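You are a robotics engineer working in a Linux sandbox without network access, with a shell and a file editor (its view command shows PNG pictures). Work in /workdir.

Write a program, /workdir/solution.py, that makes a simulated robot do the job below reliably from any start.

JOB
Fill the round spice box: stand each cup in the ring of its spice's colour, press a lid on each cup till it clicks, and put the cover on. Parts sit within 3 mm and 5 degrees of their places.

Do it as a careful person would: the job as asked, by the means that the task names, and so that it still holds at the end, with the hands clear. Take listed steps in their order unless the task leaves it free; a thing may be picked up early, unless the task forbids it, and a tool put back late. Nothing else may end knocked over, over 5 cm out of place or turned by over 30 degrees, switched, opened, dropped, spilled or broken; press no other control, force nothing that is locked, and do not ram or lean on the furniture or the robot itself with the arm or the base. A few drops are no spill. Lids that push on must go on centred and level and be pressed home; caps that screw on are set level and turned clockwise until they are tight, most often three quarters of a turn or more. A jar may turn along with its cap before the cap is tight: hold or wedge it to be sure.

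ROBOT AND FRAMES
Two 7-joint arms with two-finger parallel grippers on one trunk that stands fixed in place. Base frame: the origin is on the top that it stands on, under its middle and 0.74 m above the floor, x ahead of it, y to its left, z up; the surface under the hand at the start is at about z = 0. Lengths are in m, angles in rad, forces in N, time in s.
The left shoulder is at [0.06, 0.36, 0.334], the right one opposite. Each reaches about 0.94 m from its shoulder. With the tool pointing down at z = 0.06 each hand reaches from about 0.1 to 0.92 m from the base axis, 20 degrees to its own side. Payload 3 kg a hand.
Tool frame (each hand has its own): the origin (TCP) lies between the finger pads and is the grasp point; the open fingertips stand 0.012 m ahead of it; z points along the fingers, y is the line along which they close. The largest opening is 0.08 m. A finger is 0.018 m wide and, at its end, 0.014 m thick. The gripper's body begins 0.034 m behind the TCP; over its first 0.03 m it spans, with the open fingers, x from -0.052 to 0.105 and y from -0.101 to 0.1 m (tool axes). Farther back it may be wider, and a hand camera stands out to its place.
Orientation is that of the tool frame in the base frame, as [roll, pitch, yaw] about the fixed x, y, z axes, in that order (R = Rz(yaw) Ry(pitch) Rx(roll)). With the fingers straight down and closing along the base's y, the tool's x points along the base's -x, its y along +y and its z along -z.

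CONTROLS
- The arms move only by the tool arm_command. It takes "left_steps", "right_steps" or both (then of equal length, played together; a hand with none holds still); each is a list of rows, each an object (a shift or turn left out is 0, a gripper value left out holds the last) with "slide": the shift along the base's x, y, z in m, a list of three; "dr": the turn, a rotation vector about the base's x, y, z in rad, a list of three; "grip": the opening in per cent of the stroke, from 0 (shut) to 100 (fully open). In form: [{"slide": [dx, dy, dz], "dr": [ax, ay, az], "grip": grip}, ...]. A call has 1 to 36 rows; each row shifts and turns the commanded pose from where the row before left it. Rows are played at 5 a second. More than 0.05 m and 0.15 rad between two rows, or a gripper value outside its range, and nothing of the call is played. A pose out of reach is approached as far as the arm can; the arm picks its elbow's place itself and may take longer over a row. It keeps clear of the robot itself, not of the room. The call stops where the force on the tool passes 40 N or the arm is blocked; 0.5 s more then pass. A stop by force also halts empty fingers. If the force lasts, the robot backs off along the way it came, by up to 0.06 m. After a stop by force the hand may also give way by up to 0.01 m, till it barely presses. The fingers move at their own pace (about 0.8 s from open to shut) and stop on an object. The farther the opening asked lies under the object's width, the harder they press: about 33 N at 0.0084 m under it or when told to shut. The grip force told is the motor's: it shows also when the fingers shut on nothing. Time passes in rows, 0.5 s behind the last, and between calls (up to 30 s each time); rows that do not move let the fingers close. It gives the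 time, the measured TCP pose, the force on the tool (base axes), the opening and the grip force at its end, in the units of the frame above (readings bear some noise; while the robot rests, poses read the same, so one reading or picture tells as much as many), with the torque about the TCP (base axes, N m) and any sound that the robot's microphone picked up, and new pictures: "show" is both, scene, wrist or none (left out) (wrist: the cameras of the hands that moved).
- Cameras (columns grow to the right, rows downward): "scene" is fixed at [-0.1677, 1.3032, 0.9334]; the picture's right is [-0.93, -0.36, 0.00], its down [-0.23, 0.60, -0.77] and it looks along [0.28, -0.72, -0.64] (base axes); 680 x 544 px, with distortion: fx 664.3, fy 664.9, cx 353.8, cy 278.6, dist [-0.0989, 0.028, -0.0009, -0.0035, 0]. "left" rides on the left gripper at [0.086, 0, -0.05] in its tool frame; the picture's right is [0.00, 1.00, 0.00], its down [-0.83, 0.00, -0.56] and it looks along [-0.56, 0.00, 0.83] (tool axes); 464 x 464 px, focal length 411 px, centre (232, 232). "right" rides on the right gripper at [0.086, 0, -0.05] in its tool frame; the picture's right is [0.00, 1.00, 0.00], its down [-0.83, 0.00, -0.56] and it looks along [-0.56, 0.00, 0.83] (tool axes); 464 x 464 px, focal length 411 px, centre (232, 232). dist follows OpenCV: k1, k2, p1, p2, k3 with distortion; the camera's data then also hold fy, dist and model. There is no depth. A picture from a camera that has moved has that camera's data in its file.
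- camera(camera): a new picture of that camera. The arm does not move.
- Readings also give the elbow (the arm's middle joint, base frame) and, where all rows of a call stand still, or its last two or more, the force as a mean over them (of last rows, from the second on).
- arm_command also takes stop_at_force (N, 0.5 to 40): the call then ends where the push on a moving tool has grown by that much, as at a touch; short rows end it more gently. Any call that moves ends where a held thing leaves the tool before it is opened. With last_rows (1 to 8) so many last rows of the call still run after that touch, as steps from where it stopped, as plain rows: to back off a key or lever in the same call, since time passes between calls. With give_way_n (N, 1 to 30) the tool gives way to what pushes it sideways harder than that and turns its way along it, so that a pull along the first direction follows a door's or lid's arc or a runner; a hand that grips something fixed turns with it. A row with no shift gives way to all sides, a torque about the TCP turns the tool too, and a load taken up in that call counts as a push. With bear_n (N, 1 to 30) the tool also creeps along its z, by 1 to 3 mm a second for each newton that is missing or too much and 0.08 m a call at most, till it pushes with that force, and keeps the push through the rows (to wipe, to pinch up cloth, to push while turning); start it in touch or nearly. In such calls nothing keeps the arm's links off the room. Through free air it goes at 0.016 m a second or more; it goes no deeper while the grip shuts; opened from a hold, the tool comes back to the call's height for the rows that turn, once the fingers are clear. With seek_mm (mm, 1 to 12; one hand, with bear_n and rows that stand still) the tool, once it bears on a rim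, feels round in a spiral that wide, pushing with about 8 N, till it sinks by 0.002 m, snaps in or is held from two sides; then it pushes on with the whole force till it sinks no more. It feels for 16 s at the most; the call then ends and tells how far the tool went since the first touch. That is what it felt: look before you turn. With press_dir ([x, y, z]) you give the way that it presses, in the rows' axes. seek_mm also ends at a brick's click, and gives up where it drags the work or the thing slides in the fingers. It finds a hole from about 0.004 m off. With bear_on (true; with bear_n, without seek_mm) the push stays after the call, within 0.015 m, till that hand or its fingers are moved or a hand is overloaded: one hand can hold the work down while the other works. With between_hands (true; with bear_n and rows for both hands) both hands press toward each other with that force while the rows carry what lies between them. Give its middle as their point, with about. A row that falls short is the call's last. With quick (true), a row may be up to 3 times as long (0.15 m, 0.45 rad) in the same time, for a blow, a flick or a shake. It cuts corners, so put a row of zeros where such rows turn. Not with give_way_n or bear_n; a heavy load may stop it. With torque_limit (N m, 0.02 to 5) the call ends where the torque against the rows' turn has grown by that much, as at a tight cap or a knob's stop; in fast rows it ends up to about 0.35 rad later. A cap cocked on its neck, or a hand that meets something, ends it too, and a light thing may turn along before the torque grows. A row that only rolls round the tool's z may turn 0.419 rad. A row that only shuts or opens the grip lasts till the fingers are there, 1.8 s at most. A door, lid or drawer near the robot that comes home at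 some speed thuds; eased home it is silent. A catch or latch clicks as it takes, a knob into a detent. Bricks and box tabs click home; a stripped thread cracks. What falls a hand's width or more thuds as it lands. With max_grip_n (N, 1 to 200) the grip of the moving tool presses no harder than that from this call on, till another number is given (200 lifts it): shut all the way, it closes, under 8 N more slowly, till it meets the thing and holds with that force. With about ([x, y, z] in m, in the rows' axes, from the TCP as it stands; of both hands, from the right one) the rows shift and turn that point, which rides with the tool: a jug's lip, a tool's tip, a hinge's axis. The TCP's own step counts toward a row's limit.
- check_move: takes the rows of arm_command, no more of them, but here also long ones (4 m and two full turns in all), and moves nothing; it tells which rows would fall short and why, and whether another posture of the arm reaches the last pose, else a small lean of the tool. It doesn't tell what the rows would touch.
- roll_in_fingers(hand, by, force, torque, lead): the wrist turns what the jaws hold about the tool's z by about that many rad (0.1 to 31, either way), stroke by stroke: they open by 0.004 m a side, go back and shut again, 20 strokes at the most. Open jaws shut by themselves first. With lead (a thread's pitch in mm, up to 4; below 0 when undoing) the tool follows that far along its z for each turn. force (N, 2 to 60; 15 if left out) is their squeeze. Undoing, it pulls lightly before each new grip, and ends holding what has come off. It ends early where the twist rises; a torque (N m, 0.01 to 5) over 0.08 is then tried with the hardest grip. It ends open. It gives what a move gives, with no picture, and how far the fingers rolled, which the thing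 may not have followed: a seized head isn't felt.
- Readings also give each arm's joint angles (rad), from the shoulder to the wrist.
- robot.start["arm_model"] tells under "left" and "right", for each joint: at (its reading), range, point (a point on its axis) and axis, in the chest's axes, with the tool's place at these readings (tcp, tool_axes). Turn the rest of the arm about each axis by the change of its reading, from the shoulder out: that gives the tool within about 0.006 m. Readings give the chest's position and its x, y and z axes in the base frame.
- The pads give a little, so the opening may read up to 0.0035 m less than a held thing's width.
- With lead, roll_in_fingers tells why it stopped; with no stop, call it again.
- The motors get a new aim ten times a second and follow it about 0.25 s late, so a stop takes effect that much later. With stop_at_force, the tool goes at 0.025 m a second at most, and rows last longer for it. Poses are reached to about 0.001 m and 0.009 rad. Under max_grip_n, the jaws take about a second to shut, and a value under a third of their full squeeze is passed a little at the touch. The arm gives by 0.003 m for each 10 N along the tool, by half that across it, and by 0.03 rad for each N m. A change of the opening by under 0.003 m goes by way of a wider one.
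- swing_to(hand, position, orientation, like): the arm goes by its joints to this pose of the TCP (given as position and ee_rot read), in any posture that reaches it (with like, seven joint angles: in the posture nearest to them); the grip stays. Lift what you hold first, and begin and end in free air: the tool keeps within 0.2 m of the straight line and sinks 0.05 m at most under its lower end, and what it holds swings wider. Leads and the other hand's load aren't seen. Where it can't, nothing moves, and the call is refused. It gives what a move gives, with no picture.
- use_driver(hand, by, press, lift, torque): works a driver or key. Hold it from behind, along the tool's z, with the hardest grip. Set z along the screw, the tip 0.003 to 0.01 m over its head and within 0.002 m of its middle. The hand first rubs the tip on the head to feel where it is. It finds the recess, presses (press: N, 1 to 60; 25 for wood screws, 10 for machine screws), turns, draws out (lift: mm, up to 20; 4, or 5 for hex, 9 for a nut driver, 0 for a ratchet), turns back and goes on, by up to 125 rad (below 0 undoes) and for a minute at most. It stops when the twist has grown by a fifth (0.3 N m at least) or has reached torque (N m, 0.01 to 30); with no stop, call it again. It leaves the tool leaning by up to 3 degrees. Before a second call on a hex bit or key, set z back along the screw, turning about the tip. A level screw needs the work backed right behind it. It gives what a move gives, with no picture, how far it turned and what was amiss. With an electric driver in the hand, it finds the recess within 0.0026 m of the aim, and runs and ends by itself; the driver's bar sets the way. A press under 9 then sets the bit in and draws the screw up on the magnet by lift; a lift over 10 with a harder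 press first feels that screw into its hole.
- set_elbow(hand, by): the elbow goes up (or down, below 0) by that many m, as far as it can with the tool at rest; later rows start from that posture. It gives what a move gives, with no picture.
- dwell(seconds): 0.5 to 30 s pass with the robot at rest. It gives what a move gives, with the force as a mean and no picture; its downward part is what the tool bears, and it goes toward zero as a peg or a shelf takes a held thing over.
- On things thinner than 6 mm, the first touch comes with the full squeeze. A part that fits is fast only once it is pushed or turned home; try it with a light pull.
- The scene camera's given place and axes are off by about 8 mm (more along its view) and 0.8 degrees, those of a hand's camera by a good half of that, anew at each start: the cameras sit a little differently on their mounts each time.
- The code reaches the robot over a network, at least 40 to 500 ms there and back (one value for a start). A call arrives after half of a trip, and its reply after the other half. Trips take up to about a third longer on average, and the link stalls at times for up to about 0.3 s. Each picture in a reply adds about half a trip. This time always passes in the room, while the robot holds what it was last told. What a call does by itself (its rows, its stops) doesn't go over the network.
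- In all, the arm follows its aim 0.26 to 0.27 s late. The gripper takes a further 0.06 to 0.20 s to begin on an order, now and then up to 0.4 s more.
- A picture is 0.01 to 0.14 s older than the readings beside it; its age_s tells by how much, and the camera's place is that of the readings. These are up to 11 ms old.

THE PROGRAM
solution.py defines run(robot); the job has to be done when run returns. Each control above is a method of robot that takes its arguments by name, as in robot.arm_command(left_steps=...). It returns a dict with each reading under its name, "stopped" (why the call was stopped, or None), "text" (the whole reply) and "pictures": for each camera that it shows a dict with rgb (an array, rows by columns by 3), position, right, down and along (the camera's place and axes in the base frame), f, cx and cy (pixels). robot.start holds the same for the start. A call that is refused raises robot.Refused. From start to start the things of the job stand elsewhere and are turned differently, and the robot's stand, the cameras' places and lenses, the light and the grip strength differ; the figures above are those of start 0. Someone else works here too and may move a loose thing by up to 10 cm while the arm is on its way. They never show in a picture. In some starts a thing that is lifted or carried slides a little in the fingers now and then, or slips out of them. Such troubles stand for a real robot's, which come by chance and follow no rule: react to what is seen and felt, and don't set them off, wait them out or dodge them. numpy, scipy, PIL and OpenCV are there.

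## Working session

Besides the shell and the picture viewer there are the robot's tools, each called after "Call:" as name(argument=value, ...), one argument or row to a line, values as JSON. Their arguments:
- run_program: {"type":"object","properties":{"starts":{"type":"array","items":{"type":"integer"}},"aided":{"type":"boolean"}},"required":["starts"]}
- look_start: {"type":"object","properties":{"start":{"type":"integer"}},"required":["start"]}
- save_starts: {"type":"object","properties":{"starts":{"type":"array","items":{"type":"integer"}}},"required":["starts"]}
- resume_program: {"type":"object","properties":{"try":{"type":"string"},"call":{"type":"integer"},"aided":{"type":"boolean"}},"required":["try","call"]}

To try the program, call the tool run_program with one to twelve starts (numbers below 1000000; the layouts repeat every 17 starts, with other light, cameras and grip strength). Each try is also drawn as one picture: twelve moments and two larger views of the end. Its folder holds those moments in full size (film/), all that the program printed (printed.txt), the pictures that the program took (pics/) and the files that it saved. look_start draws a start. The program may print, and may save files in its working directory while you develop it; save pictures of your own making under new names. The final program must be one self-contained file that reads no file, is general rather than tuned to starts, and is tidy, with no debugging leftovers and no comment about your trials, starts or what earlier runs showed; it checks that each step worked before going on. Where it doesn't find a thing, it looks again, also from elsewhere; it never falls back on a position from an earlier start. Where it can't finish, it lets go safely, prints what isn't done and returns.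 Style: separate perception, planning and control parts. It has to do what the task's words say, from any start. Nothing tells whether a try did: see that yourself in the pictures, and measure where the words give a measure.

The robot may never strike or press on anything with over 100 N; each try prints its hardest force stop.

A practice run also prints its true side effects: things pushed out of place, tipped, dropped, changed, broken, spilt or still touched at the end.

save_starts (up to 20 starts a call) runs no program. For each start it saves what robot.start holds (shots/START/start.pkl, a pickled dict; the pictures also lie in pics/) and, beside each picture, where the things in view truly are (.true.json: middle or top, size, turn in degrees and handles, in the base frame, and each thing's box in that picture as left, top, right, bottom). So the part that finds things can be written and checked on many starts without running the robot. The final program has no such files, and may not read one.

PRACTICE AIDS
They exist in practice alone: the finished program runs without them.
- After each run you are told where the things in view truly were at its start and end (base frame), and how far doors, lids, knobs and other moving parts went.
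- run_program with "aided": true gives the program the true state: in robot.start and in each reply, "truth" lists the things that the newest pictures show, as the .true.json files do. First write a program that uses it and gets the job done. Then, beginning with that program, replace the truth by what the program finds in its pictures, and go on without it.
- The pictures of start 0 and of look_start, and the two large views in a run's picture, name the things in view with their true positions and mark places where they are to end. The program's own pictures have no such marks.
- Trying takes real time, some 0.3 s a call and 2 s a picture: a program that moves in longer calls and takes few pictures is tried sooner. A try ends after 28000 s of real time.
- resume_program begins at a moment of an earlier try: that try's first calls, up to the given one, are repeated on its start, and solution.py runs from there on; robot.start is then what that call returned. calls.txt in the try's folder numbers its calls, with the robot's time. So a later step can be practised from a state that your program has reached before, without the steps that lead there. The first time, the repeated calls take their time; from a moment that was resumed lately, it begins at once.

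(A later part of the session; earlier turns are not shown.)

```bash
cd /workdir/dev/src; cat d_measure.py
```

```text
# The circular edges of each thing: radius, height over its foot, and the half of the circle
# that shows (1: towards the camera, -1: away from it, 0: both).
EDGES = {
    "ring": ((0.0246, 0.0152, 0), (0.0262, 0.0171, 0), (0.0278, 0.0169, 0), (0.0234, 0.005, -1)),
    "cup": ((0.0207, 0.04, 0), (0.0219, 0.0394, 0), (0.0219, 0.0335, 1), (0.024, 0.0335, 1), (0.024, 0.0026, 1)),
    "lid": ((0.019, 0.012, 0), (0.0242, 0.012, 0), (0.0253, 0.0111, 1), (0.0253, 0.0005, 1)),
    "cover": ((0.0938, 0.0296, 0), (0.1071, 0.0255, 0), (0.0144, 0.0539, -1), (0.0128, 0.0294, 1), (0.0146, 0.0414, 1)),
    "box": ((BOX_BORE, 0.0348, 0),),
}
EDGES["seated cup"] = EDGES["cup"] + 2 * EDGES["cup"][:1]  # the rim counts most: the ring's edges resemble the others
POOR_SCORE, FAIR_SCORE, SURE_SCORE = 0.2, 0.4, 0.52
FALLEN_SCORE, BOX_BONUS = 0.38, 0.08  # in the box a fallen part is partly hidden, and nothing else is like it
# A held part may shift across the fingers, along their closing line and along its own axis, and it may lean.
HOLD_SPREAD = np.array([0.001, 0.0015, 0.0015, 0.015])
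HOLD_DOUBT = np.array([0.002, np.inf, 0.0014, 0.035])  # a picture doesn't tell smaller changes than these


def axes_round(axis, towards):
    """Rows x, y and z of a round thing with this axis, with y turned towards a direction."""
    across = unit(np.cross(axis, towards + 1e-9))
    return np.stack([across, np.cross(across, axis), axis], -2)


def outline_of(kind, foot, axis, eye):
    """Points on the edges of a round thing that an eye sees, from its foot, and the edges' directions there."""
    frame, points, tangents = axes_round(axis, eye - foot), [], []
    for radius, height, half in EDGES[kind]:
        outward = heading(np.linspace(0, 2 * np.pi, 72 if radius < 0.05 else 200, endpoint=False)) @ frame
        outward = outward[half * (outward @ (eye - foot) - radius) >= 0]
        points.append(radius * outward + height * axis)
        tangents.append(np.cross(axis, outward))
    radius, off_axis = SHAPES["cup"].radius, frame[1] @ (eye - foot)
    if kind == "cup" and off_axis > 2 * radius:
        for side in np.arcsin(radius / off_axis) * np.array([1, -1]) + (0, np.pi):
            points.append(radius * heading(side) @ frame + np.linspace(0.004, 0.03, 20)[:, None] * axis)
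            tangents.append(np.tile(axis, (20, 1)))
    return np.vstack(points), np.vstack(tangents)


def in_plain_sight(points, eye, cylinders):
    """Which points no upright cylinder hides from the eye."""
    clear = np.ones(len(points), bool)
    for x, y, radius, top, *bore in cylinders:
        run = (eye - points)[:, :2] * (np.clip(top - points[:, 2], 0, None) / (eye[2] - points[:, 2]))[:, None]
        start = points[:, :2] - (x, y)
        if bore:
            clear &= np.linalg.norm(start + run, axis=1) < bore[0]
        else:
            share = np.clip(-(start * run).sum(1) / ((run ** 2).sum(1) + 1e-12), 0, 1)
            clear &= (np.linalg.norm(start + share[:, None] * run, axis=1) > radius) | (points[:, 2] > top)
    return clear


def edge_agreement(view, points, tangents, edges=None, counted=None):
    """For rows of outlines (n, m, 3): how well the picture's edges run along each (up to 1)."""
    pixels = view.project(points)
    x, y = np.moveaxis(view.project(points + 1e-4 * tangents) - pixels, -1, 0)
    field = cv2.remap(view.edges if edges is None else edges, np.float32(pixels).clip(-9, 9999), None, cv2.INTER_LINEAR)
    return np.average((field[..., 0] * (y * y - x * x) - field[..., 1] * 2 * x * y) / (x * x + y * y + 1e-12), 1, counted)


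@dataclass
class Fix:
    """A measured place, how well the edges agree with it, and the share of them that showed."""
    foot: np.ndarray
    score: float
    shown: float


def agreement_map(view, kind, foot, reach, step, cylinders):
    """A grid of feet round this one, how well an upright thing on each suits the picture, and how much of it shows."""
    points, tangents = outline_of(kind, foot, UP, view.position)
    seen = in_plain_sight(foot + points, view.position, cylinders) & view.shows(foot + points)
    feet = level_grid(foot, reach, step)
    if seen.sum() < 30:
        return feet, np.zeros(feet.shape[:2]), 0.0
    return feet, edge_agreement(view, feet.reshape(-1, 1, 3) + points[seen], tangents[seen]).reshape(feet.shape[:2]), seen.mean()


def locate(view, kind, foot, reach, cylinders=()):
    """The exact place of an upright thing that stands within reach of this foot, at its height."""
    step = view.pixel_size(foot)
    for half, step in ((reach, step), (step, step / 5)):
        feet, scores, shown = agreement_map(view, kind, foot, half, step, cylinders)
        foot = feet.reshape(-1, 3)[scores.argmax()] if shown else foot
    return Fix(foot, scores.max(), shown)


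def fit_hold(view, grip, reach, seed):
    """The change of the grip, within this reach, with which the part's outline suits the picture best, and a score."""
    (position, rotation), height = view.tool, SHAPES[grip.kind].height
    top, frame, change = grip.foot + height * grip.axis, grip.frame, np.zeros(4)

    def misfit(changes, edges, points, tangents):
        tilt = turn(1, changes[3] - change[3]) @ rotation.T
        outlines = position + (top + changes[:3].T[:, None] @ frame) @ rotation.T + points @ tilt
        doubt = 0.035 * np.tanh((changes.T / HOLD_SPREAD) ** 2).sum(1)
        return doubt - edge_agreement(view, outlines, tangents @ tilt, edges)

    swarm = np.random.default_rng(seed).normal(0, 0.4, (300, 4)).clip(-1, 1) * reach
    for edges in (view.edges + cv2.GaussianBlur(view.edges, (0, 0), 3), view.edges):
        found = grip.changed(change)
        points, tangents = outline_of(grip.kind, found.foot, found.axis, (view.position - position) @ rotation)
        seen = view.shows(position + (found.foot + points) @ rotation.T)
        if seen.sum() < 30:
            return change, 0.0
        fit = differential_evolution(misfit, np.outer(reach, (-1, 1)), (edges, points[seen] - height * found.axis, tangents[seen]),
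                                     "rand1bin", maxiter=40, init=swarm, tol=0, mutation=(0.3, 0.7), recombination=0.9,
                                     seed=seed, polish=False, vectorized=True, updating="deferred")
        swarm, change = fit.population[np.argsort(fit.population_energies)[:80]], fit.x
    return change, -fit.fun


def locate_held(view, grip):
    """How a part really sits between the fingers, and a score. The search widens until it is found."""
    change, score = np.zeros(4), 0.0
    for seed, (across, along, lean) in enumerate(((0.001, 0.002, 0.03), (0.001, 0.008, 0.03), (0.0015, 0.008, 0.15),
                                                  (0.0015, 0.012, 0.3), (0.006, 0.012, 0.15), (0.012, 0.012, 0.3))):
        trial = fit_hold(view, grip, np.array([across, 0.002, along, lean]), seed)
        if trial[1] > score + 0.03 * seed:
            change, score = trial
        if score > SURE_SCORE:
            break
    return grip.changed(change * (np.abs(change) > HOLD_DOUBT)), score


def update_parts(scene, view, half):
    """Bring the parts on the table up to date with what a picture shows so far round its middle."""
    sighted = [part for part in find_parts(view, view.aim(), half)
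               if np.linalg.norm(part.foot - scene.box.centre) > BOX_RADIUS + SHAPES[part.kind].radius - 0.015]
    sighted = [part for part in sighted if all(np.linalg.norm((part.foot - other.middle)[:2]) > 0.03 for other in scene.parts if other.fallen)]
    for part in [part for part in scene.parts if not part.fallen]:
        same = [other for other in sighted if (other.kind, other.spice) == (part.kind, part.spice)
                and np.linalg.norm(other.foot - part.foot) < 0.025]
        fix = locate(view, part.kind, same[0].foot if same else part.foot, 0.006, scene.cylinders(but=part))
        if same:
            sighted.remove(same[0])
            part.foot, part.trust = fix.foot, part.trust + same[0].trust
        elif fix.shown > 0.85 and fix.score < FAIR_SCORE and np.abs(part.foot - view.aim()).max() < half:
            scene.parts.remove(part)
    scene.parts += sighted


def box_outlines(box):
    """What is uppermost in each ring (the ring itself, a cup or a lid) and the wall: kind, foot and what may hide it."""
    uppermost = {"empty": ("ring", 0), "cup": ("seated cup", SHAPES["cup"].seat), "lid": ("lid", SHAPES["lid"].seat)}
    rings = [(uppermost[box.state(i)], box.ring(i), box.cylinders(but=i)) for i in range(7)]
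    return [(kind, ring + height * UP, around) for (kind, height), ring, around in rings] + [("box", box.centre, box.cylinders()[1:])]


def best_box_nearby(view, box):
    """The box shifted and turned a little, so that all its edges together suit the picture best."""
    step, reach, yaws = 0.0005, 0.005, np.linspace(-0.05, 0.05, 15)
    shifts, votes = level_grid(np.zeros(3), reach, step), 0
    for kind, foot, around in box_outlines(box):
        feet, scores, shown = agreement_map(view, kind, foot, reach + 0.0035, step, around)
        cells = (box.centre + (turn(2, yaws) @ (foot - box.centre))[:, None, None] + shifts - feet[0, 0]) / step
        votes = votes + shown * ndimage.map_coordinates(cv2.GaussianBlur(scores, (3, 3), 0.6), [cells[..., 1], cells[..., 0]], order=1)
    votes = votes - 40 * (np.linalg.norm(shifts, axis=2) + RING_SPACING * np.abs(yaws)[:, None, None])
    yaw, *cell = np.unravel_index(votes.argmax(), votes.shape)
    return replace(box, centre=box.centre + shifts[tuple(cell)], yaw=box.yaw + yaws[yaw])


def confirm_box(view, box):
    """The box where a close picture shows it; None if it isn't about at its place."""
    box = best_box_nearby(view, box)
    fixes = [locate(view, kind, foot, 0.0008, around) for kind, foot, around in box_outlines(box)]
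    weights = np.array([fix.shown if fix.shown > 0.25 else 0 for fix in fixes])
    if weights.sum() < 0.5 or np.average([fix.score for fix in fixes], 0, weights) < FAIR_SCORE:
        return None
    shift = np.average([fix.foot - foot for fix, (_, foot, _) in zip(fixes, box_outlines(box))], 0, weights)
    return replace(box, centre=box.centre + shift)


def locate_seat(view, box, kind, ring):
    """Where a part's foot belongs, by the ring or the cup that it goes onto if that shows well."""
    seat = box.seat(kind, ring)
    below, foot, around = box_outlines(box)[ring]
    fix = locate(view, below, foot, 0.0008, around)
    note("seat", fix, (fix.foot - foot) * 1e3)
    return np.r_[fix.foot[:2], seat[2]] if kind != "cover" and fix.score > FAIR_SCORE and fix.shown > 0.3 else seat


def is_in_place(view, box, kind, ring):
    """Whether the picture shows the part on its seat, rather than what was there before."""
    around = box.cylinders(but=ring)
    now = locate(view, kind, box.seat(kind, ring), 0.003, around)
    before = locate(view, "cup", box.seat("cup", ring), 0.002, around).score if kind == "lid" else 0
    note("seated", now, (now.foot - box.seat(kind, ring)) * 1e3, round(before, 2))
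    return now.score > max(FAIR_SCORE, before)


def locate_box(view, box):
    """The box at or near its last place; None if the picture doesn't show it."""
    found = confirm_box(view, box)
    rough = None if found else find_box(view, box, view.aim(), 0.22)
    return confirm_box(view, rough[1]) if rough else found


def calibrate(views, box):
    """The corrections of the cameras' places that make their pictures of the empty box agree.

    Gives them with the box as they show it; None if no corrections do that.
    """
    values = np.r_[np.zeros(12), box.centre[:2], box.yaw]

    def apply(values):
        for view in views:
            view.correct(values[:12].reshape(2, 6)[HANDS.index(view.hand)])
        return replace(box, centre=np.r_[values[12:14], 0], yaw=values[14])

    def misses(values, sightings):
        trial = apply(values)
        return np.concatenate([view.project(trial.ring(i) + RING_HEIGHT * UP) - pixel for view, i, pixel in sightings]
                              + [0.3 * values[:12] / np.tile(np.repeat((0.005, 0.008), 3), 2)])

    for reach in (0.004, 0.002, 0.0015):
        sightings, placed_box = [], apply(values)
        for view in views:
            rough = find_box(view, placed_box, placed_box.centre, 0.125) if reach > 0.003 else (0, placed_box)
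            fixes = [locate(view, kind, foot, reach, around) for kind, foot, around in (box_outlines(rough[1])[:7] if rough else [])]
            sightings += [(view, i, view.project(fix.foot + RING_HEIGHT * UP))
                          for i, fix in enumerate(fixes) if fix.score > FAIR_SCORE and fix.shown > 0.7]
        if any(sum(view.hand == hand for view, *_ in sightings) < 14 for hand in HANDS):
            return None
        fit = least_squares(misses, values, loss="soft_l1", f_scale=0.4, x_scale=1e-3, args=(sightings,))
        values = fit.x
    if np.percentile(np.abs(fit.fun[:-12]), 90) > 1.5:
        return None
    return dict(zip(HANDS, values[:12].reshape(2, 6))), apply(values)


# The edges of a part however it lies: as in EDGES, and the range in which they show, as the
# sine of the eye's elevation over the part's own level.
FALLEN_EDGES = {
    "cup": ((0.0207, 0.04, 0, 0.1, 1), (0.024, 0.0335, 1, 0.3, 1), (0.024, 0.0026, 1, 0.1, 1), (0.0219, 0.0394, 1, -0.8, 0.1),
            (0.0218, 0, 0, -0.7, 0.1), (0.024, 0.0026, 0, -1, -0.6), (0.024, 0.0335, 1, -1, -0.6)),
    "lid": ((0.019, 0.012, 0, 0.1, 1), (0.025, 0.0115, -1, 0.1, 1), (0.025, 0.0115, 1, -1, 1), (0.0253, 0.0005, 1, -1, 1),
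            (0.0253, 0.0005, -1, -1, 0), (0.019, 0.011, 0, -1, -0.75)),
    "cover": tuple((*edge, -1, 1) for edge in EDGES["cover"]),
}


def edge_table(kind, count):
    """Points from a part's foot (y towards the eye), the edge's direction at each, and the range in which it shows."""
    shape, angles = SHAPES[kind], (np.arange(count) + 0.5) * 2 * np.pi / count
    rows = [(*(radius * heading(angle) + height * UP), *heading(angle + np.pi / 2), *shows)
            for radius, height, half, *shows in FALLEN_EDGES[kind] for angle in angles if half * np.sin(angle) >= 0]
    flanks = np.linspace(0, 0.85 * shape.height, round(count * shape.height / 0.13) + 2)[1:-1] if kind != "cover" else []
    rows += [(*(shape.radius * heading(angle) + height * UP), *UP, -0.9, 0.9) for height in flanks for angle in (0.1, np.pi - 0.1)]
    return np.array(rows)


def pose_agreement(view, edges, kind, table, middles, axes):
    """How well the picture's edges suit a part in each of these poses."""
    sight = unit(view.position - middles)
    frames, elevation = axes_round(axes, sight), (sight * axes).sum(1, keepdims=True)
    points = middles[:, None] + (table[:, :3] - SHAPES[kind].height / 2 * UP) @ frames
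    return edge_agreement(view, points, table[:, 3:6] @ frames, edges, (elevation >= table[:, 6]) & (elevation <= table[:, 7]))


def unexplained_edges(view, scene):
    """The picture's edges, with those of the known things toned down."""
    weight = np.ones(view.edges.shape[:2], np.float32)
    for kind, foot, around in box_outlines(scene.box) + [(part.kind, part.foot, []) for part in scene.parts]:
        points = foot + outline_of(kind, foot, UP, view.position)[0]
        for pixel in view.project(points[in_plain_sight(points, view.position, around)]).clip(-9, 9999):
            cv2.circle(weight, pixel.round().astype(int).tolist(), 2, 0.3, -1)
    return view.edges * weight[..., None]


class FallenPartSearch:
    """Finds a part that may lie any way round: many random poses, of which the best climb to better ones."""

    def __init__(self, views, scene, kind):
        self.views, self.scene, self.kind, self.random = views, scene, kind, np.random.default_rng()
        self.cylinders = scene.box.cylinders() + scene.part_cylinders()

    def plausibility(self, middles, axes):
        """Below 0 for a part that would be sunk in the table or in other things; a little less when upside down."""
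        solid = {"cup": 0.018, "lid": 0.004, "cover": 0.0}[self.kind]
        sunk = np.maximum(half_height(self.kind, axes[:, 2]) - middles[:, 2], solid - cylinder_distance(middles, self.cylinders))
        return 0.05 * np.minimum(axes[:, 2], 0) - 100 * np.clip(sunk - 0.002, 0, None)

    def scores(self, middles, axes, pictures, table):
        batches = np.array_split(np.arange(len(axes)), len(axes) // 1000 + 1)
        return self.plausibility(middles, axes) + np.concatenate([
            np.mean([pose_agreement(view, edges, self.kind, table, middles[batch], axes[batch])
                     for view, edges in zip(self.views, pictures)], 0) for batch in batches])

    def guesses(self, spot, reach, batches):
        """Random poses round a spot, each resting on the table or on what stands there."""
        shape, step, count = SHAPES[self.kind], 0.001, 100000
        grid = level_grid(spot * LEVEL, reach + 0.12, step)
        relief = np.float32(sum(cylinder_distance(grid + z * UP, self.cylinders) < -0.0025 for z in np.arange(0, 0.05, 0.003)) * 0.003)
        rim = (shape.radius - 0.002) * heading(np.arange(10) * np.pi / 5)
        body = np.vstack([rim + (0.026 if self.kind == "cover" else shape.height) * UP] + [rim, 0.5 * rim] * (self.kind != "cover"))
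        for _ in range(batches):
            upright = 10 if self.kind == "cover" else self.random.choice([0, 0, 0, 4], (count, 1))
            axes = unit(self.random.normal(0, 1, (count, 3)) + upright * UP)
            middles = spot * LEVEL + self.random.uniform(-reach, reach, (count, 3)) * LEVEL
            points = middles[:, None] + (body - shape.height / 2 * UP) @ axes_round(axes, UP)
            cells = ((points - grid[0, 0]) / step).astype(int)
            resting = np.maximum((relief[cells[..., 1], cells[..., 0]] - points[..., 2]).max(1), half_height(self.kind, axes[:, 2]))
            in_box = np.linalg.norm(middles - self.scene.box.centre, axis=1) < BOX_RADIUS + 0.01
            middles[:, 2] = resting + in_box * 0.017 * self.random.random(count) ** 2
            low = middles[:, 2] < 0.057 + shape.height / 2
            yield np.c_[middles, axes][low]

    def climb(self, middles, axes, pictures, table, keep, spreads):
        """The best so many of these poses, each bettered by random steps of these sizes (mm), the best first."""
        scores = self.scores(middles, axes, pictures, table)
        poses = np.c_[middles, axes, scores][np.argsort(-scores)[:keep]]
        for spread in np.repeat(spreads, 6):
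            steps = self.random.normal(0, spread / 1000, (2, len(poses), 3))
            middles, axes = poses[:, :3] + steps[0], unit(poses[:, 3:6] + steps[1] / SHAPES[self.kind].radius)
            trials = np.c_[middles, axes, self.scores(middles, axes, pictures, table)]
            poses = np.where(trials[:, 6:] > poses[:, 6:], trials, poses)
        poses = poses[np.argsort(-poses[:, 6])]
        return poses[:, :3], poses[:, 3:6], poses[0, 6]

    def polish(self, middle, axis):
        """The exact pose near this one, either way up or on a seat close by, by all edges; and its score."""
        seats = [self.scene.box.seat(self.kind, ring) + SHAPES[self.kind].height / 2 * UP for ring in self.scene.box.lacking(self.kind)]
        starts = [(middle, axis), (middle, -axis)] + [(seat, UP) for seat in seats if np.linalg.norm(seat - middle) < 0.012]
        middles, axes = np.repeat(starts, 30, 0).transpose(1, 0, 2)
        middles, axes, score = self.climb(middles, axes, [view.edges for view in self.views], edge_table(self.kind, 60),
                                          len(axes), (2, 1.5, 1, 1, 0.5, 0.3, 0.2))
        return Part(self.kind, middles[0] - SHAPES[self.kind].height / 2 * axes[0], "", score, True, axes[0])

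    def find(self, spot, reach):
        """The likeliest such part round the spot. Its trust counts the edges that nothing else explains most."""
        sharp = [unexplained_edges(view, self.scene) for view in self.views]
        soft = [2 * cv2.GaussianBlur(edges, (0, 0), 2.5) for edges in sharp]
        mixed = [(a + b) / 2 for a, b in zip(sharp, soft)]
        middles, axes = np.hsplit(np.vstack(list(self.guesses(spot, reach, 8 if reach > 0.1 else 2))), 2)
        middles, axes, _ = self.climb(middles, axes, soft, edge_table(self.kind, 12), 3000, (4, 3, 2.5, 2))
        middles, axes, _ = self.climb(middles, axes, mixed, edge_table(self.kind, 18), 500, (2, 2, 1.5, 1.5, 1))
        middles, axes, score = self.climb(middles, axes, sharp, edge_table(self.kind, 36), 50, (1.5, 1, 0.7, 0.5))
        part = self.polish(middles[0], axes[0])
        in_box = np.linalg.norm(part.middle - self.scene.box.centre) < BOX_RADIUS
        return replace(part, trust=(part.trust + score) / 2 + BOX_BONUS * in_box)


def seat_taken_by(part, box, clicked):
    """The ring in which a fallen part has come to sit as it should; None if there is none."""
    for ring in box.lacking(part.kind):
        off = part.foot - box.seat(part.kind, ring)
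        belongs = part.kind != "cup" or part.spice == box.spices[ring]
        height, tilt = {"cup": (0.003, 0.15), "lid": (0.004, 0.2) if clicked else (0.0015, 0.06), "cover": (0.002, 0.018)}[part.kind]
        if belongs and np.linalg.norm(off[:2]) < 0.005 and off[2] < height and part.axis[2] > np.cos(tilt):
            return ring
    return None
```

```bash
cd /workdir/dev/src; cat e_plan.py f_ctl.py
```

```text
# ======================================================================================
# Planning
# ======================================================================================

LIFT = 0.075          # from a grasp or a seat up to where the hand looks and travels
LOOSE_HEIGHT = 0.055  # nothing that may be moved about is taller
TRAVEL_MARGIN = 0.018
CARRY_TILT = 0.12
LEANS = (0.0, 0.15, -0.15, 0.3, -0.3, 0.45, -0.45, 0.6, -0.55, 0.75, 0.86)
LAST_JOINT_STEPS = np.linspace(JOINT_LOW[6] + 0.06, JOINT_HIGH[6] - 0.06, 45)
ANY_YAW = np.radians(np.arange(0, 360, 7.5))
RELAY_COST = 1.5
# Each arm waits high up on its own side, with the fingers down.
WAITING = np.array([-1.45, -0.64, 0.0, 2.36, 0.0, 1.42, -0.2])
WALL_SIDE = -0.815  # the wall at the table's right end is too tall for the map; no part of an arm goes past this y


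def cylinder_distance(points, cylinders):
    """From each point to the nearest upright cylinder (x, y, radius, top, and a tube's bore); below 0 inside."""
    least = np.full(points.shape[:-1], np.inf)
    for x, y, radius, top, *bore in cylinders:
        off_axis, over = np.hypot(points[..., 0] - x, points[..., 1] - y), points[..., 2] - top
        out = np.maximum(off_axis - radius, bore[0] - off_axis) if bore else off_axis - radius
        least = np.minimum(least, np.where((out > 0) & (over > 0), np.hypot(out, over), np.maximum(out, over)))
    return least


def placed(points, position, rotation):
    return position[:, None] + points @ rotation.transpose(0, 2, 1)


def standard_grip(hand, kind, lean, short=0.0):
    """The usual hold on a part; leaning fingers may stop short of its middle by so much."""
    fingertip = 0.012 * np.cos(lean) + 0.009 * abs(np.sin(lean))
    grasp = np.array([0.006 * np.sin(lean) + short * np.sign(lean), 0, SHAPES[kind].grip_height + fingertip])
    return Grip(hand, kind, lean, -grasp @ tool_rotation(0, lean))


def holds_on(part):
    """Where the usual grip could close on a part that lies any way round: its foot, yaws, the width, and a cost.

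    It closes across the part, or between top and bottom if those are about upright; higher holds are less sure.
    """
    shape, upright = SHAPES[part.kind], part.axis[2]
    pads, lying = shape.grip_height + 0.005, np.sqrt(1 - min(upright ** 2, 1))
    closing = np.abs(heading(ANY_YAW + np.pi / 2) @ part.axis)
    across = part.middle + (pads - shape.height / 2) * upright * part.axis
    holds = [(across + higher * UP, closing < 0.2, shape.grip_width, 80 * higher)
             for higher in np.arange(0, 0.011 * lying + 0.005 * (part.kind == "cup") + 1e-4, 0.0045)]
    if lying > 0.8:
        holds += [(part.middle + higher * unit(UP - upright * part.axis), closing > 0.98 * lying, shape.height, 80 * higher - 1)
                  for higher in (0.012, 0.018, 0.023)]
    return [(point - pads * UP, yaws, width, cost) for point, suited, width, cost in holds for yaws in np.array_split(ANY_YAW[suited], 2)]


def open_to_grasp(grip):
    return SHAPES[grip.kind].grip_width + 0.018


def open_to_release(grip):
    return SHAPES[grip.kind].grip_width + 0.0055


def way_up(low, rotation):
    """Three tool positions from a low one up. A leaning hand also backs off, so that its camera sees the spot."""
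    back = -0.7 * LIFT * rotation[..., 2] * LEVEL
    return [low, low + 0.45 * LIFT * UP + 0.2 * back, low + LIFT * UP + back]


def posture_cost(joints):
    """Low for an arm with its elbow up, well bent and far from its joints' ends."""
    margin = joint_margin(joints)
    return ((8 * np.clip(0.4 - margin, 0, None) ** 2 + 120 * np.clip(0.16 - margin, 0, None) ** 2).sum(-1)
            + 0.12 * (joints[..., [2, 4]] ** 2).sum(-1) + 3 * np.clip(1.0 - joints[..., 3], 0, None) ** 2)


def travel_cost(start, goal):
    return 0.12 * np.linalg.norm(goal - start, axis=-1)


@dataclass
class Stance:
    """A way to bring a grip down on a spot: the arm's joints above it and at it."""
    grip: Grip
    foot: np.ndarray
    yaw: float
    high: np.ndarray
    low: np.ndarray
    opening: float
    cost: float
    on_box: bool = False


class Planner:
    """Finds postures and paths that keep clear of the robot, the clutter and the parts."""

    def __init__(self):
        self.random = np.random.default_rng(0)
        self.set_clutter(np.full(MAP_SHAPE[:2], TALL_HEIGHT))

    def set_clutter(self, heights):
        self.heights, solid = heights, heights[..., None] > np.arange(MAP_SHAPE[2]) * MAP_CELL
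        self.clutter = (ndimage.distance_transform_edt(~solid) - ndimage.distance_transform_edt(solid)) * MAP_CELL

    def fixed_distance(self, points):
        cells = np.moveaxis((points - MAP_CORNER) / MAP_CELL, -1, 0)
        return np.minimum.reduce([ndimage.map_coordinates(self.clutter, cells, order=1, mode="nearest"),
                                  cylinder_distance(points, STAND), points[..., 1] - WALL_SIDE])

    def arm_clearance(self, hand, joints, other_arm):
        """The least distance of the arm from itself, the other arm and the room; the hand counts for the first two."""
        spheres = arm_spheres(*link_frames(hand, joints))
        a, b = SELF_PAIRS
        own = np.linalg.norm(spheres[:, a] - spheres[:, b], axis=2) - SPHERE_RADIUS[a] - SPHERE_RADIUS[b]
        others = arm_spheres(*link_frames(OTHER[hand], other_arm))[0]
        apart = cdist(spheres.reshape(-1, 3), others) - SPHERE_RADIUS
        apart = apart.min(1).reshape(len(spheres), -1) - SPHERE_RADIUS - 0.015
        links = (SPHERE_LINK >= 2) & (SPHERE_LINK < 7)
        centres = spheres[:, links]
        room = np.minimum.reduce([self.fixed_distance(centres), centres[..., 2] - LOOSE_HEIGHT, centres[..., 0] + 0.33])
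        return np.minimum.reduce([own.min(1), apart.min(1), (room - SPHERE_RADIUS[links]).min(1)])

    def travel_clearance(self, hand, joints, other_arm, grip):
        """The same with the hand and its load, which must pass over all loose things."""
        outline = hand_outline(FULL_OPENING) if grip is None else np.vstack([hand_outline(0.05), grip.outline()])
        points = placed(outline, *tool_pose(hand, joints))
        room = np.minimum(self.fixed_distance(points), points[..., 2] - LOOSE_HEIGHT)
        return np.minimum(room.min(1), self.arm_clearance(hand, joints, other_arm))

    # ---- where the arm stands to grasp, to set down and to look

    def postures(self, hand, position, rotation, margin):
        """All joint solutions (4, poses, steps, 7) over the last joint's range; NaN where there is none."""
        count, steps = len(position), len(LAST_JOINT_STEPS)
        joints = all_postures(hand, position.repeat(steps, 0), rotation.repeat(steps, 0), np.tile(LAST_JOINT_STEPS, count))
        joints[~(joint_margin(joints).min(2) > margin)] = np.nan
        return joints.reshape(4, count, steps, 7)

    def finger_room(self, way, rotation, cylinders, opening):
        """For each way down, the least gap between the hand and the things round it."""
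        middle = way[0].mean(0)
        near = [c for c in cylinders if np.hypot(c[0] - middle[0], c[1] - middle[1]) < c[2] + 0.2]
        gap = np.inf
        for position in way:
            points = placed(hand_outline(opening), position, rotation)
            distance = np.minimum(self.fixed_distance(points), cylinder_distance(points, near))
            gap = np.minimum(gap, np.where(points[..., 2].min(1) > 0.0005, distance.min(1), -1))
        return gap

    def stances(self, grip, foot, yaws, cylinders, opening, margin):
        """The best stances that bring the grip down on a spot between these cylinders.

        A single yaw is one that was chosen before; it may have lost a little of its room since.
        """
        low, rotation = grip.tool_poses(foot, yaws)
        way = way_up(low, rotation)
        gap = self.finger_room(way, rotation, cylinders, opening)
        fits = np.nonzero(gap > (0.0007 if len(yaws) > 1 else -0.0003))[0]
        if not len(fits):
            return []
        lows, highs = (self.postures(grip.hand, position[fits], rotation[fits], margin) for position in (way[0], way[2]))
        branch, pose, step = np.nonzero(np.abs(lows - highs).max(3) < 0.6)
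        lows, highs, pose = lows[branch, pose, step], highs[branch, pose, step], fits[pose]
        cost = (posture_cost(lows) + posture_cost(highs)) / 2 + 0.004 / (gap[pose] + 0.002)
        order = np.argsort(cost)[:500]
        if not len(order):
            return []
        clear = np.minimum(*(self.arm_clearance(grip.hand, joints[order], WAITING) for joints in (lows, highs)))
        cost[order] += 60 * np.clip(0.02 - clear, 0, None)
        chosen = []
        for i in sorted(order[clear > 0.001], key=cost.__getitem__):
            if len(chosen) < 14 and all(np.abs(highs[i] - stance.high).max() > 0.35 for stance in chosen):
                chosen.append(Stance(grip, foot, yaws[pose[i]], highs[i], lows[i], opening, cost[i]))
        return chosen

    def viewpoints(self, hand, target, distance, slant, yaws, start):
        """Postures, best first, from which the camera looks at a point, by so much off the vertical."""
        rotation = tool_rotation(yaws, CAMERA_LEAN - slant)
        sight = rotation @ np.array([-np.sin(CAMERA_LEAN), 0, np.cos(CAMERA_LEAN)])
        joints = self.postures(hand, target - distance * sight - rotation @ CAMERA_PLACE, rotation, 0.08).reshape(-1, 7)
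        joints = joints[~np.isnan(joints[:, 0])]
        joints = joints[np.argsort(posture_cost(joints) + travel_cost(start, joints))[:300]]
        chosen = []
        for posture in joints[self.travel_clearance(hand, joints, WAITING, None) > TRAVEL_MARGIN] if len(joints) else []:
            if all(np.abs(posture - earlier).max() > 0.5 for earlier in chosen):
                chosen.append(posture)
        return chosen[:4]

    def table_stances(self, grip, foot, scene, part=None):
        """For taking this part from the table, or for setting one down on it."""
        cylinders = scene.cylinders(but=part) + (part.cylinders()[:-1] if part else [])
        fingertips = ((hand_outline(open_to_grasp(grip)) - grip.foot) @ grip.axis).min()
        foot = np.r_[foot[:2], max(foot[2], 0.0015 - fingertips)]
        return self.stances(grip, foot, ANY_YAW, cylinders, open_to_grasp(grip), 0.03)

    def still_fits(self, stance, scene, part=None):
        """Whether a stance on the table has its room with things as they are now."""
        cylinders = scene.part_cylinders(but=part) + scene.box.cylinders()
        return bool(self.stances(stance.grip, stance.foot, np.array([stance.yaw]), cylinders, stance.opening, 0.03))

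    def seat_stances(self, grip, scene, ring, yaws=None):
        """For a cup or a lid in this ring, or for the cover on the box."""
        if abs(grip.lean) > 0.5 or grip.askew:
            return []
        box = scene.box
        stances = self.stances(grip, box.seat(grip.kind, ring), box.yaw + ANY_YAW if yaws is None else yaws,
                               scene.part_cylinders() + box.cylinders(but=ring), open_to_release(grip), 0.06)
        return [replace(stance, cost=stance.cost + posture_cost(stance.low) + 6 * grip.lean ** 2, on_box=True)
                for stance in stances]

    def transfers(self, part, scene, ring, joints):
        """Ways to move a part, best first: a stance to take it, and one on which it can then be brought down.

        That is over its seat if the same grip serves there; else over a spot where it can be taken anew.
        """
        seats = {(hand, lean): self.seat_stances(standard_grip(hand, part.kind, lean), scene, ring)
                 for hand in HANDS for lean in LEANS}
        least, finisher = min(((stances[0].cost, hand) for (hand, _), stances in seats.items() if stances), default=(0, None))
        options = []
        for lean, short in [(lean, 0) for lean in LEANS] + [(lean, 0.004) for lean in LEANS[-3:]]:
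            penalty = (1.5 if lean > 0 else 4) * lean ** 2 + 200 * short
            if finisher is None or (len(options) > 8 and sorted(cost for cost, *_ in options)[8] < least + penalty):
                continue
            for hand in HANDS:
                for take in self.table_stances(standard_grip(hand, part.kind, lean, short), part.foot, scene, part):
                    direct = min((seat.cost + travel_cost(take.high, seat.high) for seat in seats[hand, lean]), default=np.inf)
                    cost = take.cost + penalty + travel_cost(joints[hand], take.high) + travel_cost(joints[OTHER[hand]], WAITING)
                    options += [(cost + direct, take, True)] if direct < np.inf else []
                    options.append((cost + least + RELAY_COST, take, False))
        rest = replace(scene, parts=[other for other in scene.parts if other is not part])
        for _, take, direct in sorted(options, key=lambda option: option[0])[:24]:
            grip = take.grip
            puts = self.to_seat(grip, rest, ring, take.high) if direct else self.to_table(grip, scene, take.high, finisher)
            put = next(puts, None)
            if put:
                yield take, put

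    def rescues(self, part, scene, joints):
        """Ways to take a part as it lies, also in a tight spot, and to stand it on the table as upright as can be."""
        shape, options = SHAPES[part.kind], []
        cylinders, tipping = scene.part_cylinders(but=part) + scene.box.cylinders(), np.arctan(2 * shape.radius / shape.height)
        for (foot, yaws, width, doubt), hand, lean, spare in product(holds_on(part), HANDS, LEANS, (0.014, 0.005)):
            grip = standard_grip(hand, part.kind, lean)
            for take in self.stances(grip, foot, yaws, cylinders, width + spare, 0.03)[:4]:
                held = grip.taken(part, grip.tool_poses(take.foot, take.yaw))
                awkward = 6 * (held.askew / tipping) ** 4 + 2 * held.askew + 3 * held.lean ** 2 + 2 * lean ** 2 + doubt - 100 * spare
                options.append((take.cost + travel_cost(joints[hand], take.high) + awkward, take, held))
        for _, take, held in sorted(options, key=lambda option: option[0])[:24]:
            put = next(self.to_table(held, scene, take.high, held.hand), None)
            if put:
                yield take, put

    def reachable(self, stances, start):
        """Of the best few stances, those to which the load can be carried upright."""
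        for stance in sorted(stances, key=lambda stance: stance.cost + travel_cost(start, stance.high))[:3]:
            if self.route(stance.grip.hand, start, stance.high, WAITING, stance.grip, 40):
                yield stance

    def to_seat(self, grip, scene, ring, start):
        yield from self.reachable(self.seat_stances(grip, scene, ring), start)

    def to_table(self, grip, scene, start, next_hand):
        for spot in self.free_spots(grip.kind, scene, tool_pose(grip.hand, start)[0][0], {grip.hand, next_hand}):
            yield from self.reachable(self.table_stances(grip, spot, scene), start)

    def free_spots(self, kind, scene, near, hands):
        """Spots of bare table that are handy for these hands, best first."""
        spots = map_points()[::2, ::2].reshape(-1, 3)
        spots = spots[(np.abs(spots[:, 0] - 0.33) < 0.24) & (np.abs(spots[:, 1] - scene.box.centre[1]) < 0.4)]
        room = np.minimum(cylinder_distance(spots, scene.cylinders()), self.fixed_distance(spots + 0.1 * UP) - 0.02)
        room = np.minimum(room, self.fixed_distance(spots + 0.01 * UP)) - SHAPES[kind].radius
        cost = 0.5 * np.linalg.norm(spots - near, axis=1) + 15 * np.clip(0.06 - room, 0, None)
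        for hand in hands:
            reach = np.linalg.norm((spots - SHOULDER * MIRROR[hand])[:, :2], axis=1)
            cost += 8 * np.clip(np.abs(reach - 0.53) - 0.14, 0, None)
        chosen = []
        for i in np.argsort(cost):
            if len(chosen) < 3 and room[i] > 0.02 and all(np.linalg.norm(spots[i] - spot) > 0.06 for spot in chosen):
                chosen.append(spots[i])
        return chosen

    # ---- how it gets there

    def waiting_posture(self, hand, grip):
        """Out of the other arm's way, with any load upright."""
        return Route(self, hand, WAITING, WAITING, WAITING, grip).levelled(WAITING[None], 0.0)[0]

    def route(self, hand, start, goal, other_arm, grip=None, tries=150):
        """Postures between which the arm can swing by its joints, a load kept upright; None if none are found."""
        return Route(self, hand, start, goal, other_arm, grip).search(tries)


class Route:
    """A search for one path: straight if it can be, else by two trees that grow together."""

    def __init__(self, planner, hand, start, goal, other_arm, grip):
        self.planner, self.hand, self.other_arm, self.grip = planner, hand, other_arm, grip
        self.ends = np.array([start, goal])
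        self.end_clearance = planner.travel_clearance(hand, self.ends, other_arm, grip)
        heights, rotations = tool_pose(hand, self.ends)
        self.floor = heights[:, 2].min() + 0.005
        self.end_tilt = self.tilt(rotations).max() if grip else 0

    def tilt(self, rotation):
        return np.arccos(np.clip((rotation @ self.grip.axis)[:, 2], -1, 1))

    def allowed(self, joints):
        """The margin grows from what the two ends have to the full one."""
        away = np.linalg.norm(joints[:, None] - self.ends, axis=2)
        needed = np.minimum((self.end_clearance - 0.002 + 0.02 * away).min(1), TRAVEL_MARGIN)
        good = self.planner.travel_clearance(self.hand, joints, self.other_arm, self.grip) >= needed
        good &= joint_margin(joints).min(1) > min(0.03, joint_margin(self.ends).min() - 1e-6)
        return good & (self.tilt(tool_pose(self.hand, joints)[1]) <= self.end_tilt + CARRY_TILT) if self.grip else good

    def line(self, a, b, step):
        return np.linspace(a, b, int(np.abs(b - a).max() / step) + 3)

    def levelled(self, joints, slack):
        """The nearest postures with the load upright, but for this slack, and the hand no lower than at the ends."""
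        for _ in range(8):
            position, rotation, jacobian = tool_jacobian(self.hand, joints)
            error = np.clip(self.floor - position[:, 2:], 0, None)
            if self.grip:
                righting = unit(np.cross(rotation @ self.grip.axis, UP) + 1e-12)[:, :2]
                error = np.c_[error, righting * np.clip(self.tilt(rotation) - slack, 0, None)[:, None]]
            joints = np.clip(joints + least_step(jacobian[:, 2:2 + error.shape[1]], error), JOINT_LOW + 0.04, JOINT_HIGH - 0.04)
        return joints

    def advance(self, a, b):
        """The postures that can be passed on the levelled way from a to b, and whether they get there."""
        way = self.line(a, b, 0.05)
        way[1:-1] = self.levelled(way[1:-1], self.end_tilt)
        good = self.allowed(way[1:]) & (np.abs(np.diff(way, axis=0)).max(1) < 0.15)
        return way[1:1 + np.cumprod(good).sum()], good.all()

    def can_swing(self, a, b):
        way = self.line(a, b, 0.03)
        position = tool_pose(self.hand, way)[0]
        straight = np.linspace(position[0], position[-1], len(way))
        return (np.linalg.norm(position - straight, axis=1).max() < 0.12
                and position[:, 2].min() > position[[0, -1], 2].min() - 0.03 and self.allowed(way).all())

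    def shortened(self, way):
        swings, at = [], 0
        while at < len(way) - 1:
            reach = len(way) - 1 - at
            while reach > 1 and not self.can_swing(way[at], way[at + reach]):
                reach = int(reach * 0.75)
            at += reach
            swings.append(way[at])
        return swings

    def search(self, tries):
        start, goal = self.ends
        way, arrived = self.advance(start, goal)
        if arrived:
            return self.shortened([start, *way])
        trees = [[[start]], [[goal]]]  # each a list of ways from its root
        random = self.planner.random
        for attempt in range(tries):
            middle = start + random.uniform(-0.1, 1.1) * (goal - start)
            aim = np.clip(middle + random.normal(0, 0.25 + attempt / 120, (1, 7)), JOINT_LOW, JOINT_HIGH)
            aim = self.levelled(aim, self.end_tilt)[0]
            grown = []
            for tree in trees[::1 if attempt % 2 else -1]:
                branch = min(tree, key=lambda known: np.linalg.norm(known[-1] - aim))
                way, arrived = self.advance(branch[-1], aim)
                if len(way) < 2:
                    break
                tree += [[*branch, *way[:count]] for count in (*range(6, len(way), 6), len(way))]
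                grown.append(tree[-1])
                aim = way[-1]
            if len(grown) == 2 and arrived:
                there, back = grown[::1 if attempt % 2 else -1]
                return self.shortened(there + back[-2::-1])
        return None


# ======================================================================================
# Control
# ======================================================================================

MOST_ROWS = 36
CREEP = 0.0015   # the length of a row where a touch is likely
TOUCH_FORCE = 3
GUARD_FORCE = 5  # a move through what should be free air ends at this touch


class Arms:
    """Turns postures, short straight moves and grips into calls of the robot, and keeps its last readings."""

    def __init__(self, robot):
        self.robot, self.state = robot, robot.start
        self.corrections = {hand: np.zeros(6) for hand in HANDS}
        self.clicks = 0

    def joints(self, hand):
        return np.array(self.state[hand + "_joint angles"])

    def pose(self, hand):
        return np.array(self.state[hand + "_position"]), Rotation.from_euler("xyz", self.state[hand + "_ee_rot"]).as_matrix()

    def opening(self, hand):
        return self.state[hand + "_opening"]

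    def force(self, hand):
        return np.array(self.state[hand + "_wrist_force"])

    def call(self, control, **arguments):
        """False if the robot refuses the call or is stopped."""
        try:
            self.state = control(**arguments)
        except self.robot.Refused:
            return False
        self.clicks += any(sound in str(self.state.get("heard")) for sound in ("snap", "click"))
        return not self.state["stopped"]

    def picture(self, hand):
        """A picture from the wrist, once that has come to rest."""
        self.call(self.robot.dwell, seconds=0.5)
        picture = self.robot.camera(camera=hand)["pictures"][hand]
        return View(hand, picture, self.pose(hand), self.opening(hand), self.corrections[hand])

    def rows(self, hand, rows, **options):
        return self.call(self.robot.arm_command, **{hand + "_steps": rows}, **options)

    def set_opening(self, hand, opening):
        self.rows(hand, [{"grip": float(np.clip(100 * opening / FULL_OPENING, 0, 100))}])

    def swing(self, hand, joints):
        """Go by the joints to a posture."""
        position, rotation = (part[0] for part in tool_pose(hand, joints))
        return self.call(self.robot.swing_to, hand=hand, position=position.tolist(), like=np.asarray(joints).tolist(),
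                         orientation=Rotation.from_matrix(rotation).as_euler("xyz").tolist())

    def slide(self, hand, way, rotation=None, step=0.012, **options):
        """Go straight from point to point nearby, turning on the first stretch. False if the robot is stopped."""
        here, axes = self.pose(hand)
        spin = np.zeros(3) if rotation is None else Rotation.from_matrix(rotation @ axes.T).as_rotvec()
        rows = []
        for point in way:
            count = int(max(np.linalg.norm(point - here) / step, np.linalg.norm(spin) / 0.06)) + 1
            rows += [{"slide": ((point - here) / count).tolist(), "dr": (spin / count).tolist()}] * count
            here, spin = point, np.zeros(3)
        return all(self.rows(hand, rows[i:i + MOST_ROWS], **options) for i in range(0, len(rows), MOST_ROWS))

    def bring_foot(self, grip, foot):
        """Take out what is left between the place of the grip's foot and its aim."""
        for _ in range(3):
            miss = foot - grip.foot_at(self.pose(grip.hand))
            if np.abs(miss).max() < 0.0006:
                break
            if not self.slide(grip.hand, [self.pose(grip.hand)[0] + miss], step=CREEP, stop_at_force=GUARD_FORCE):
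                return False
        return True

    def push_down(self, hand, depth, force):
        """Go slowly down by so much, or until the tool pushes with this force. True if it did push."""
        return not self.slide(hand, [self.pose(hand)[0] - depth * UP], step=CREEP, stop_at_force=force)

    def work_in(self, hand, shift, radius):
        """Bear down lightly and spiral round a point so far off, so that a part which has caught on a rim drops in."""
        turns = np.arange(25) / 10
        way = np.minimum(turns / 1.3, 1)[:, None] * (shift + radius * heading(2 * np.pi * turns))
        steps = np.diff(np.vstack([way, np.tile(shift, (5, 1))]), axis=0)
        self.rows(hand, [{"slide": step.tolist()} for step in steps], bear_n=TOUCH_FORCE, press_dir=(-UP).tolist())
```

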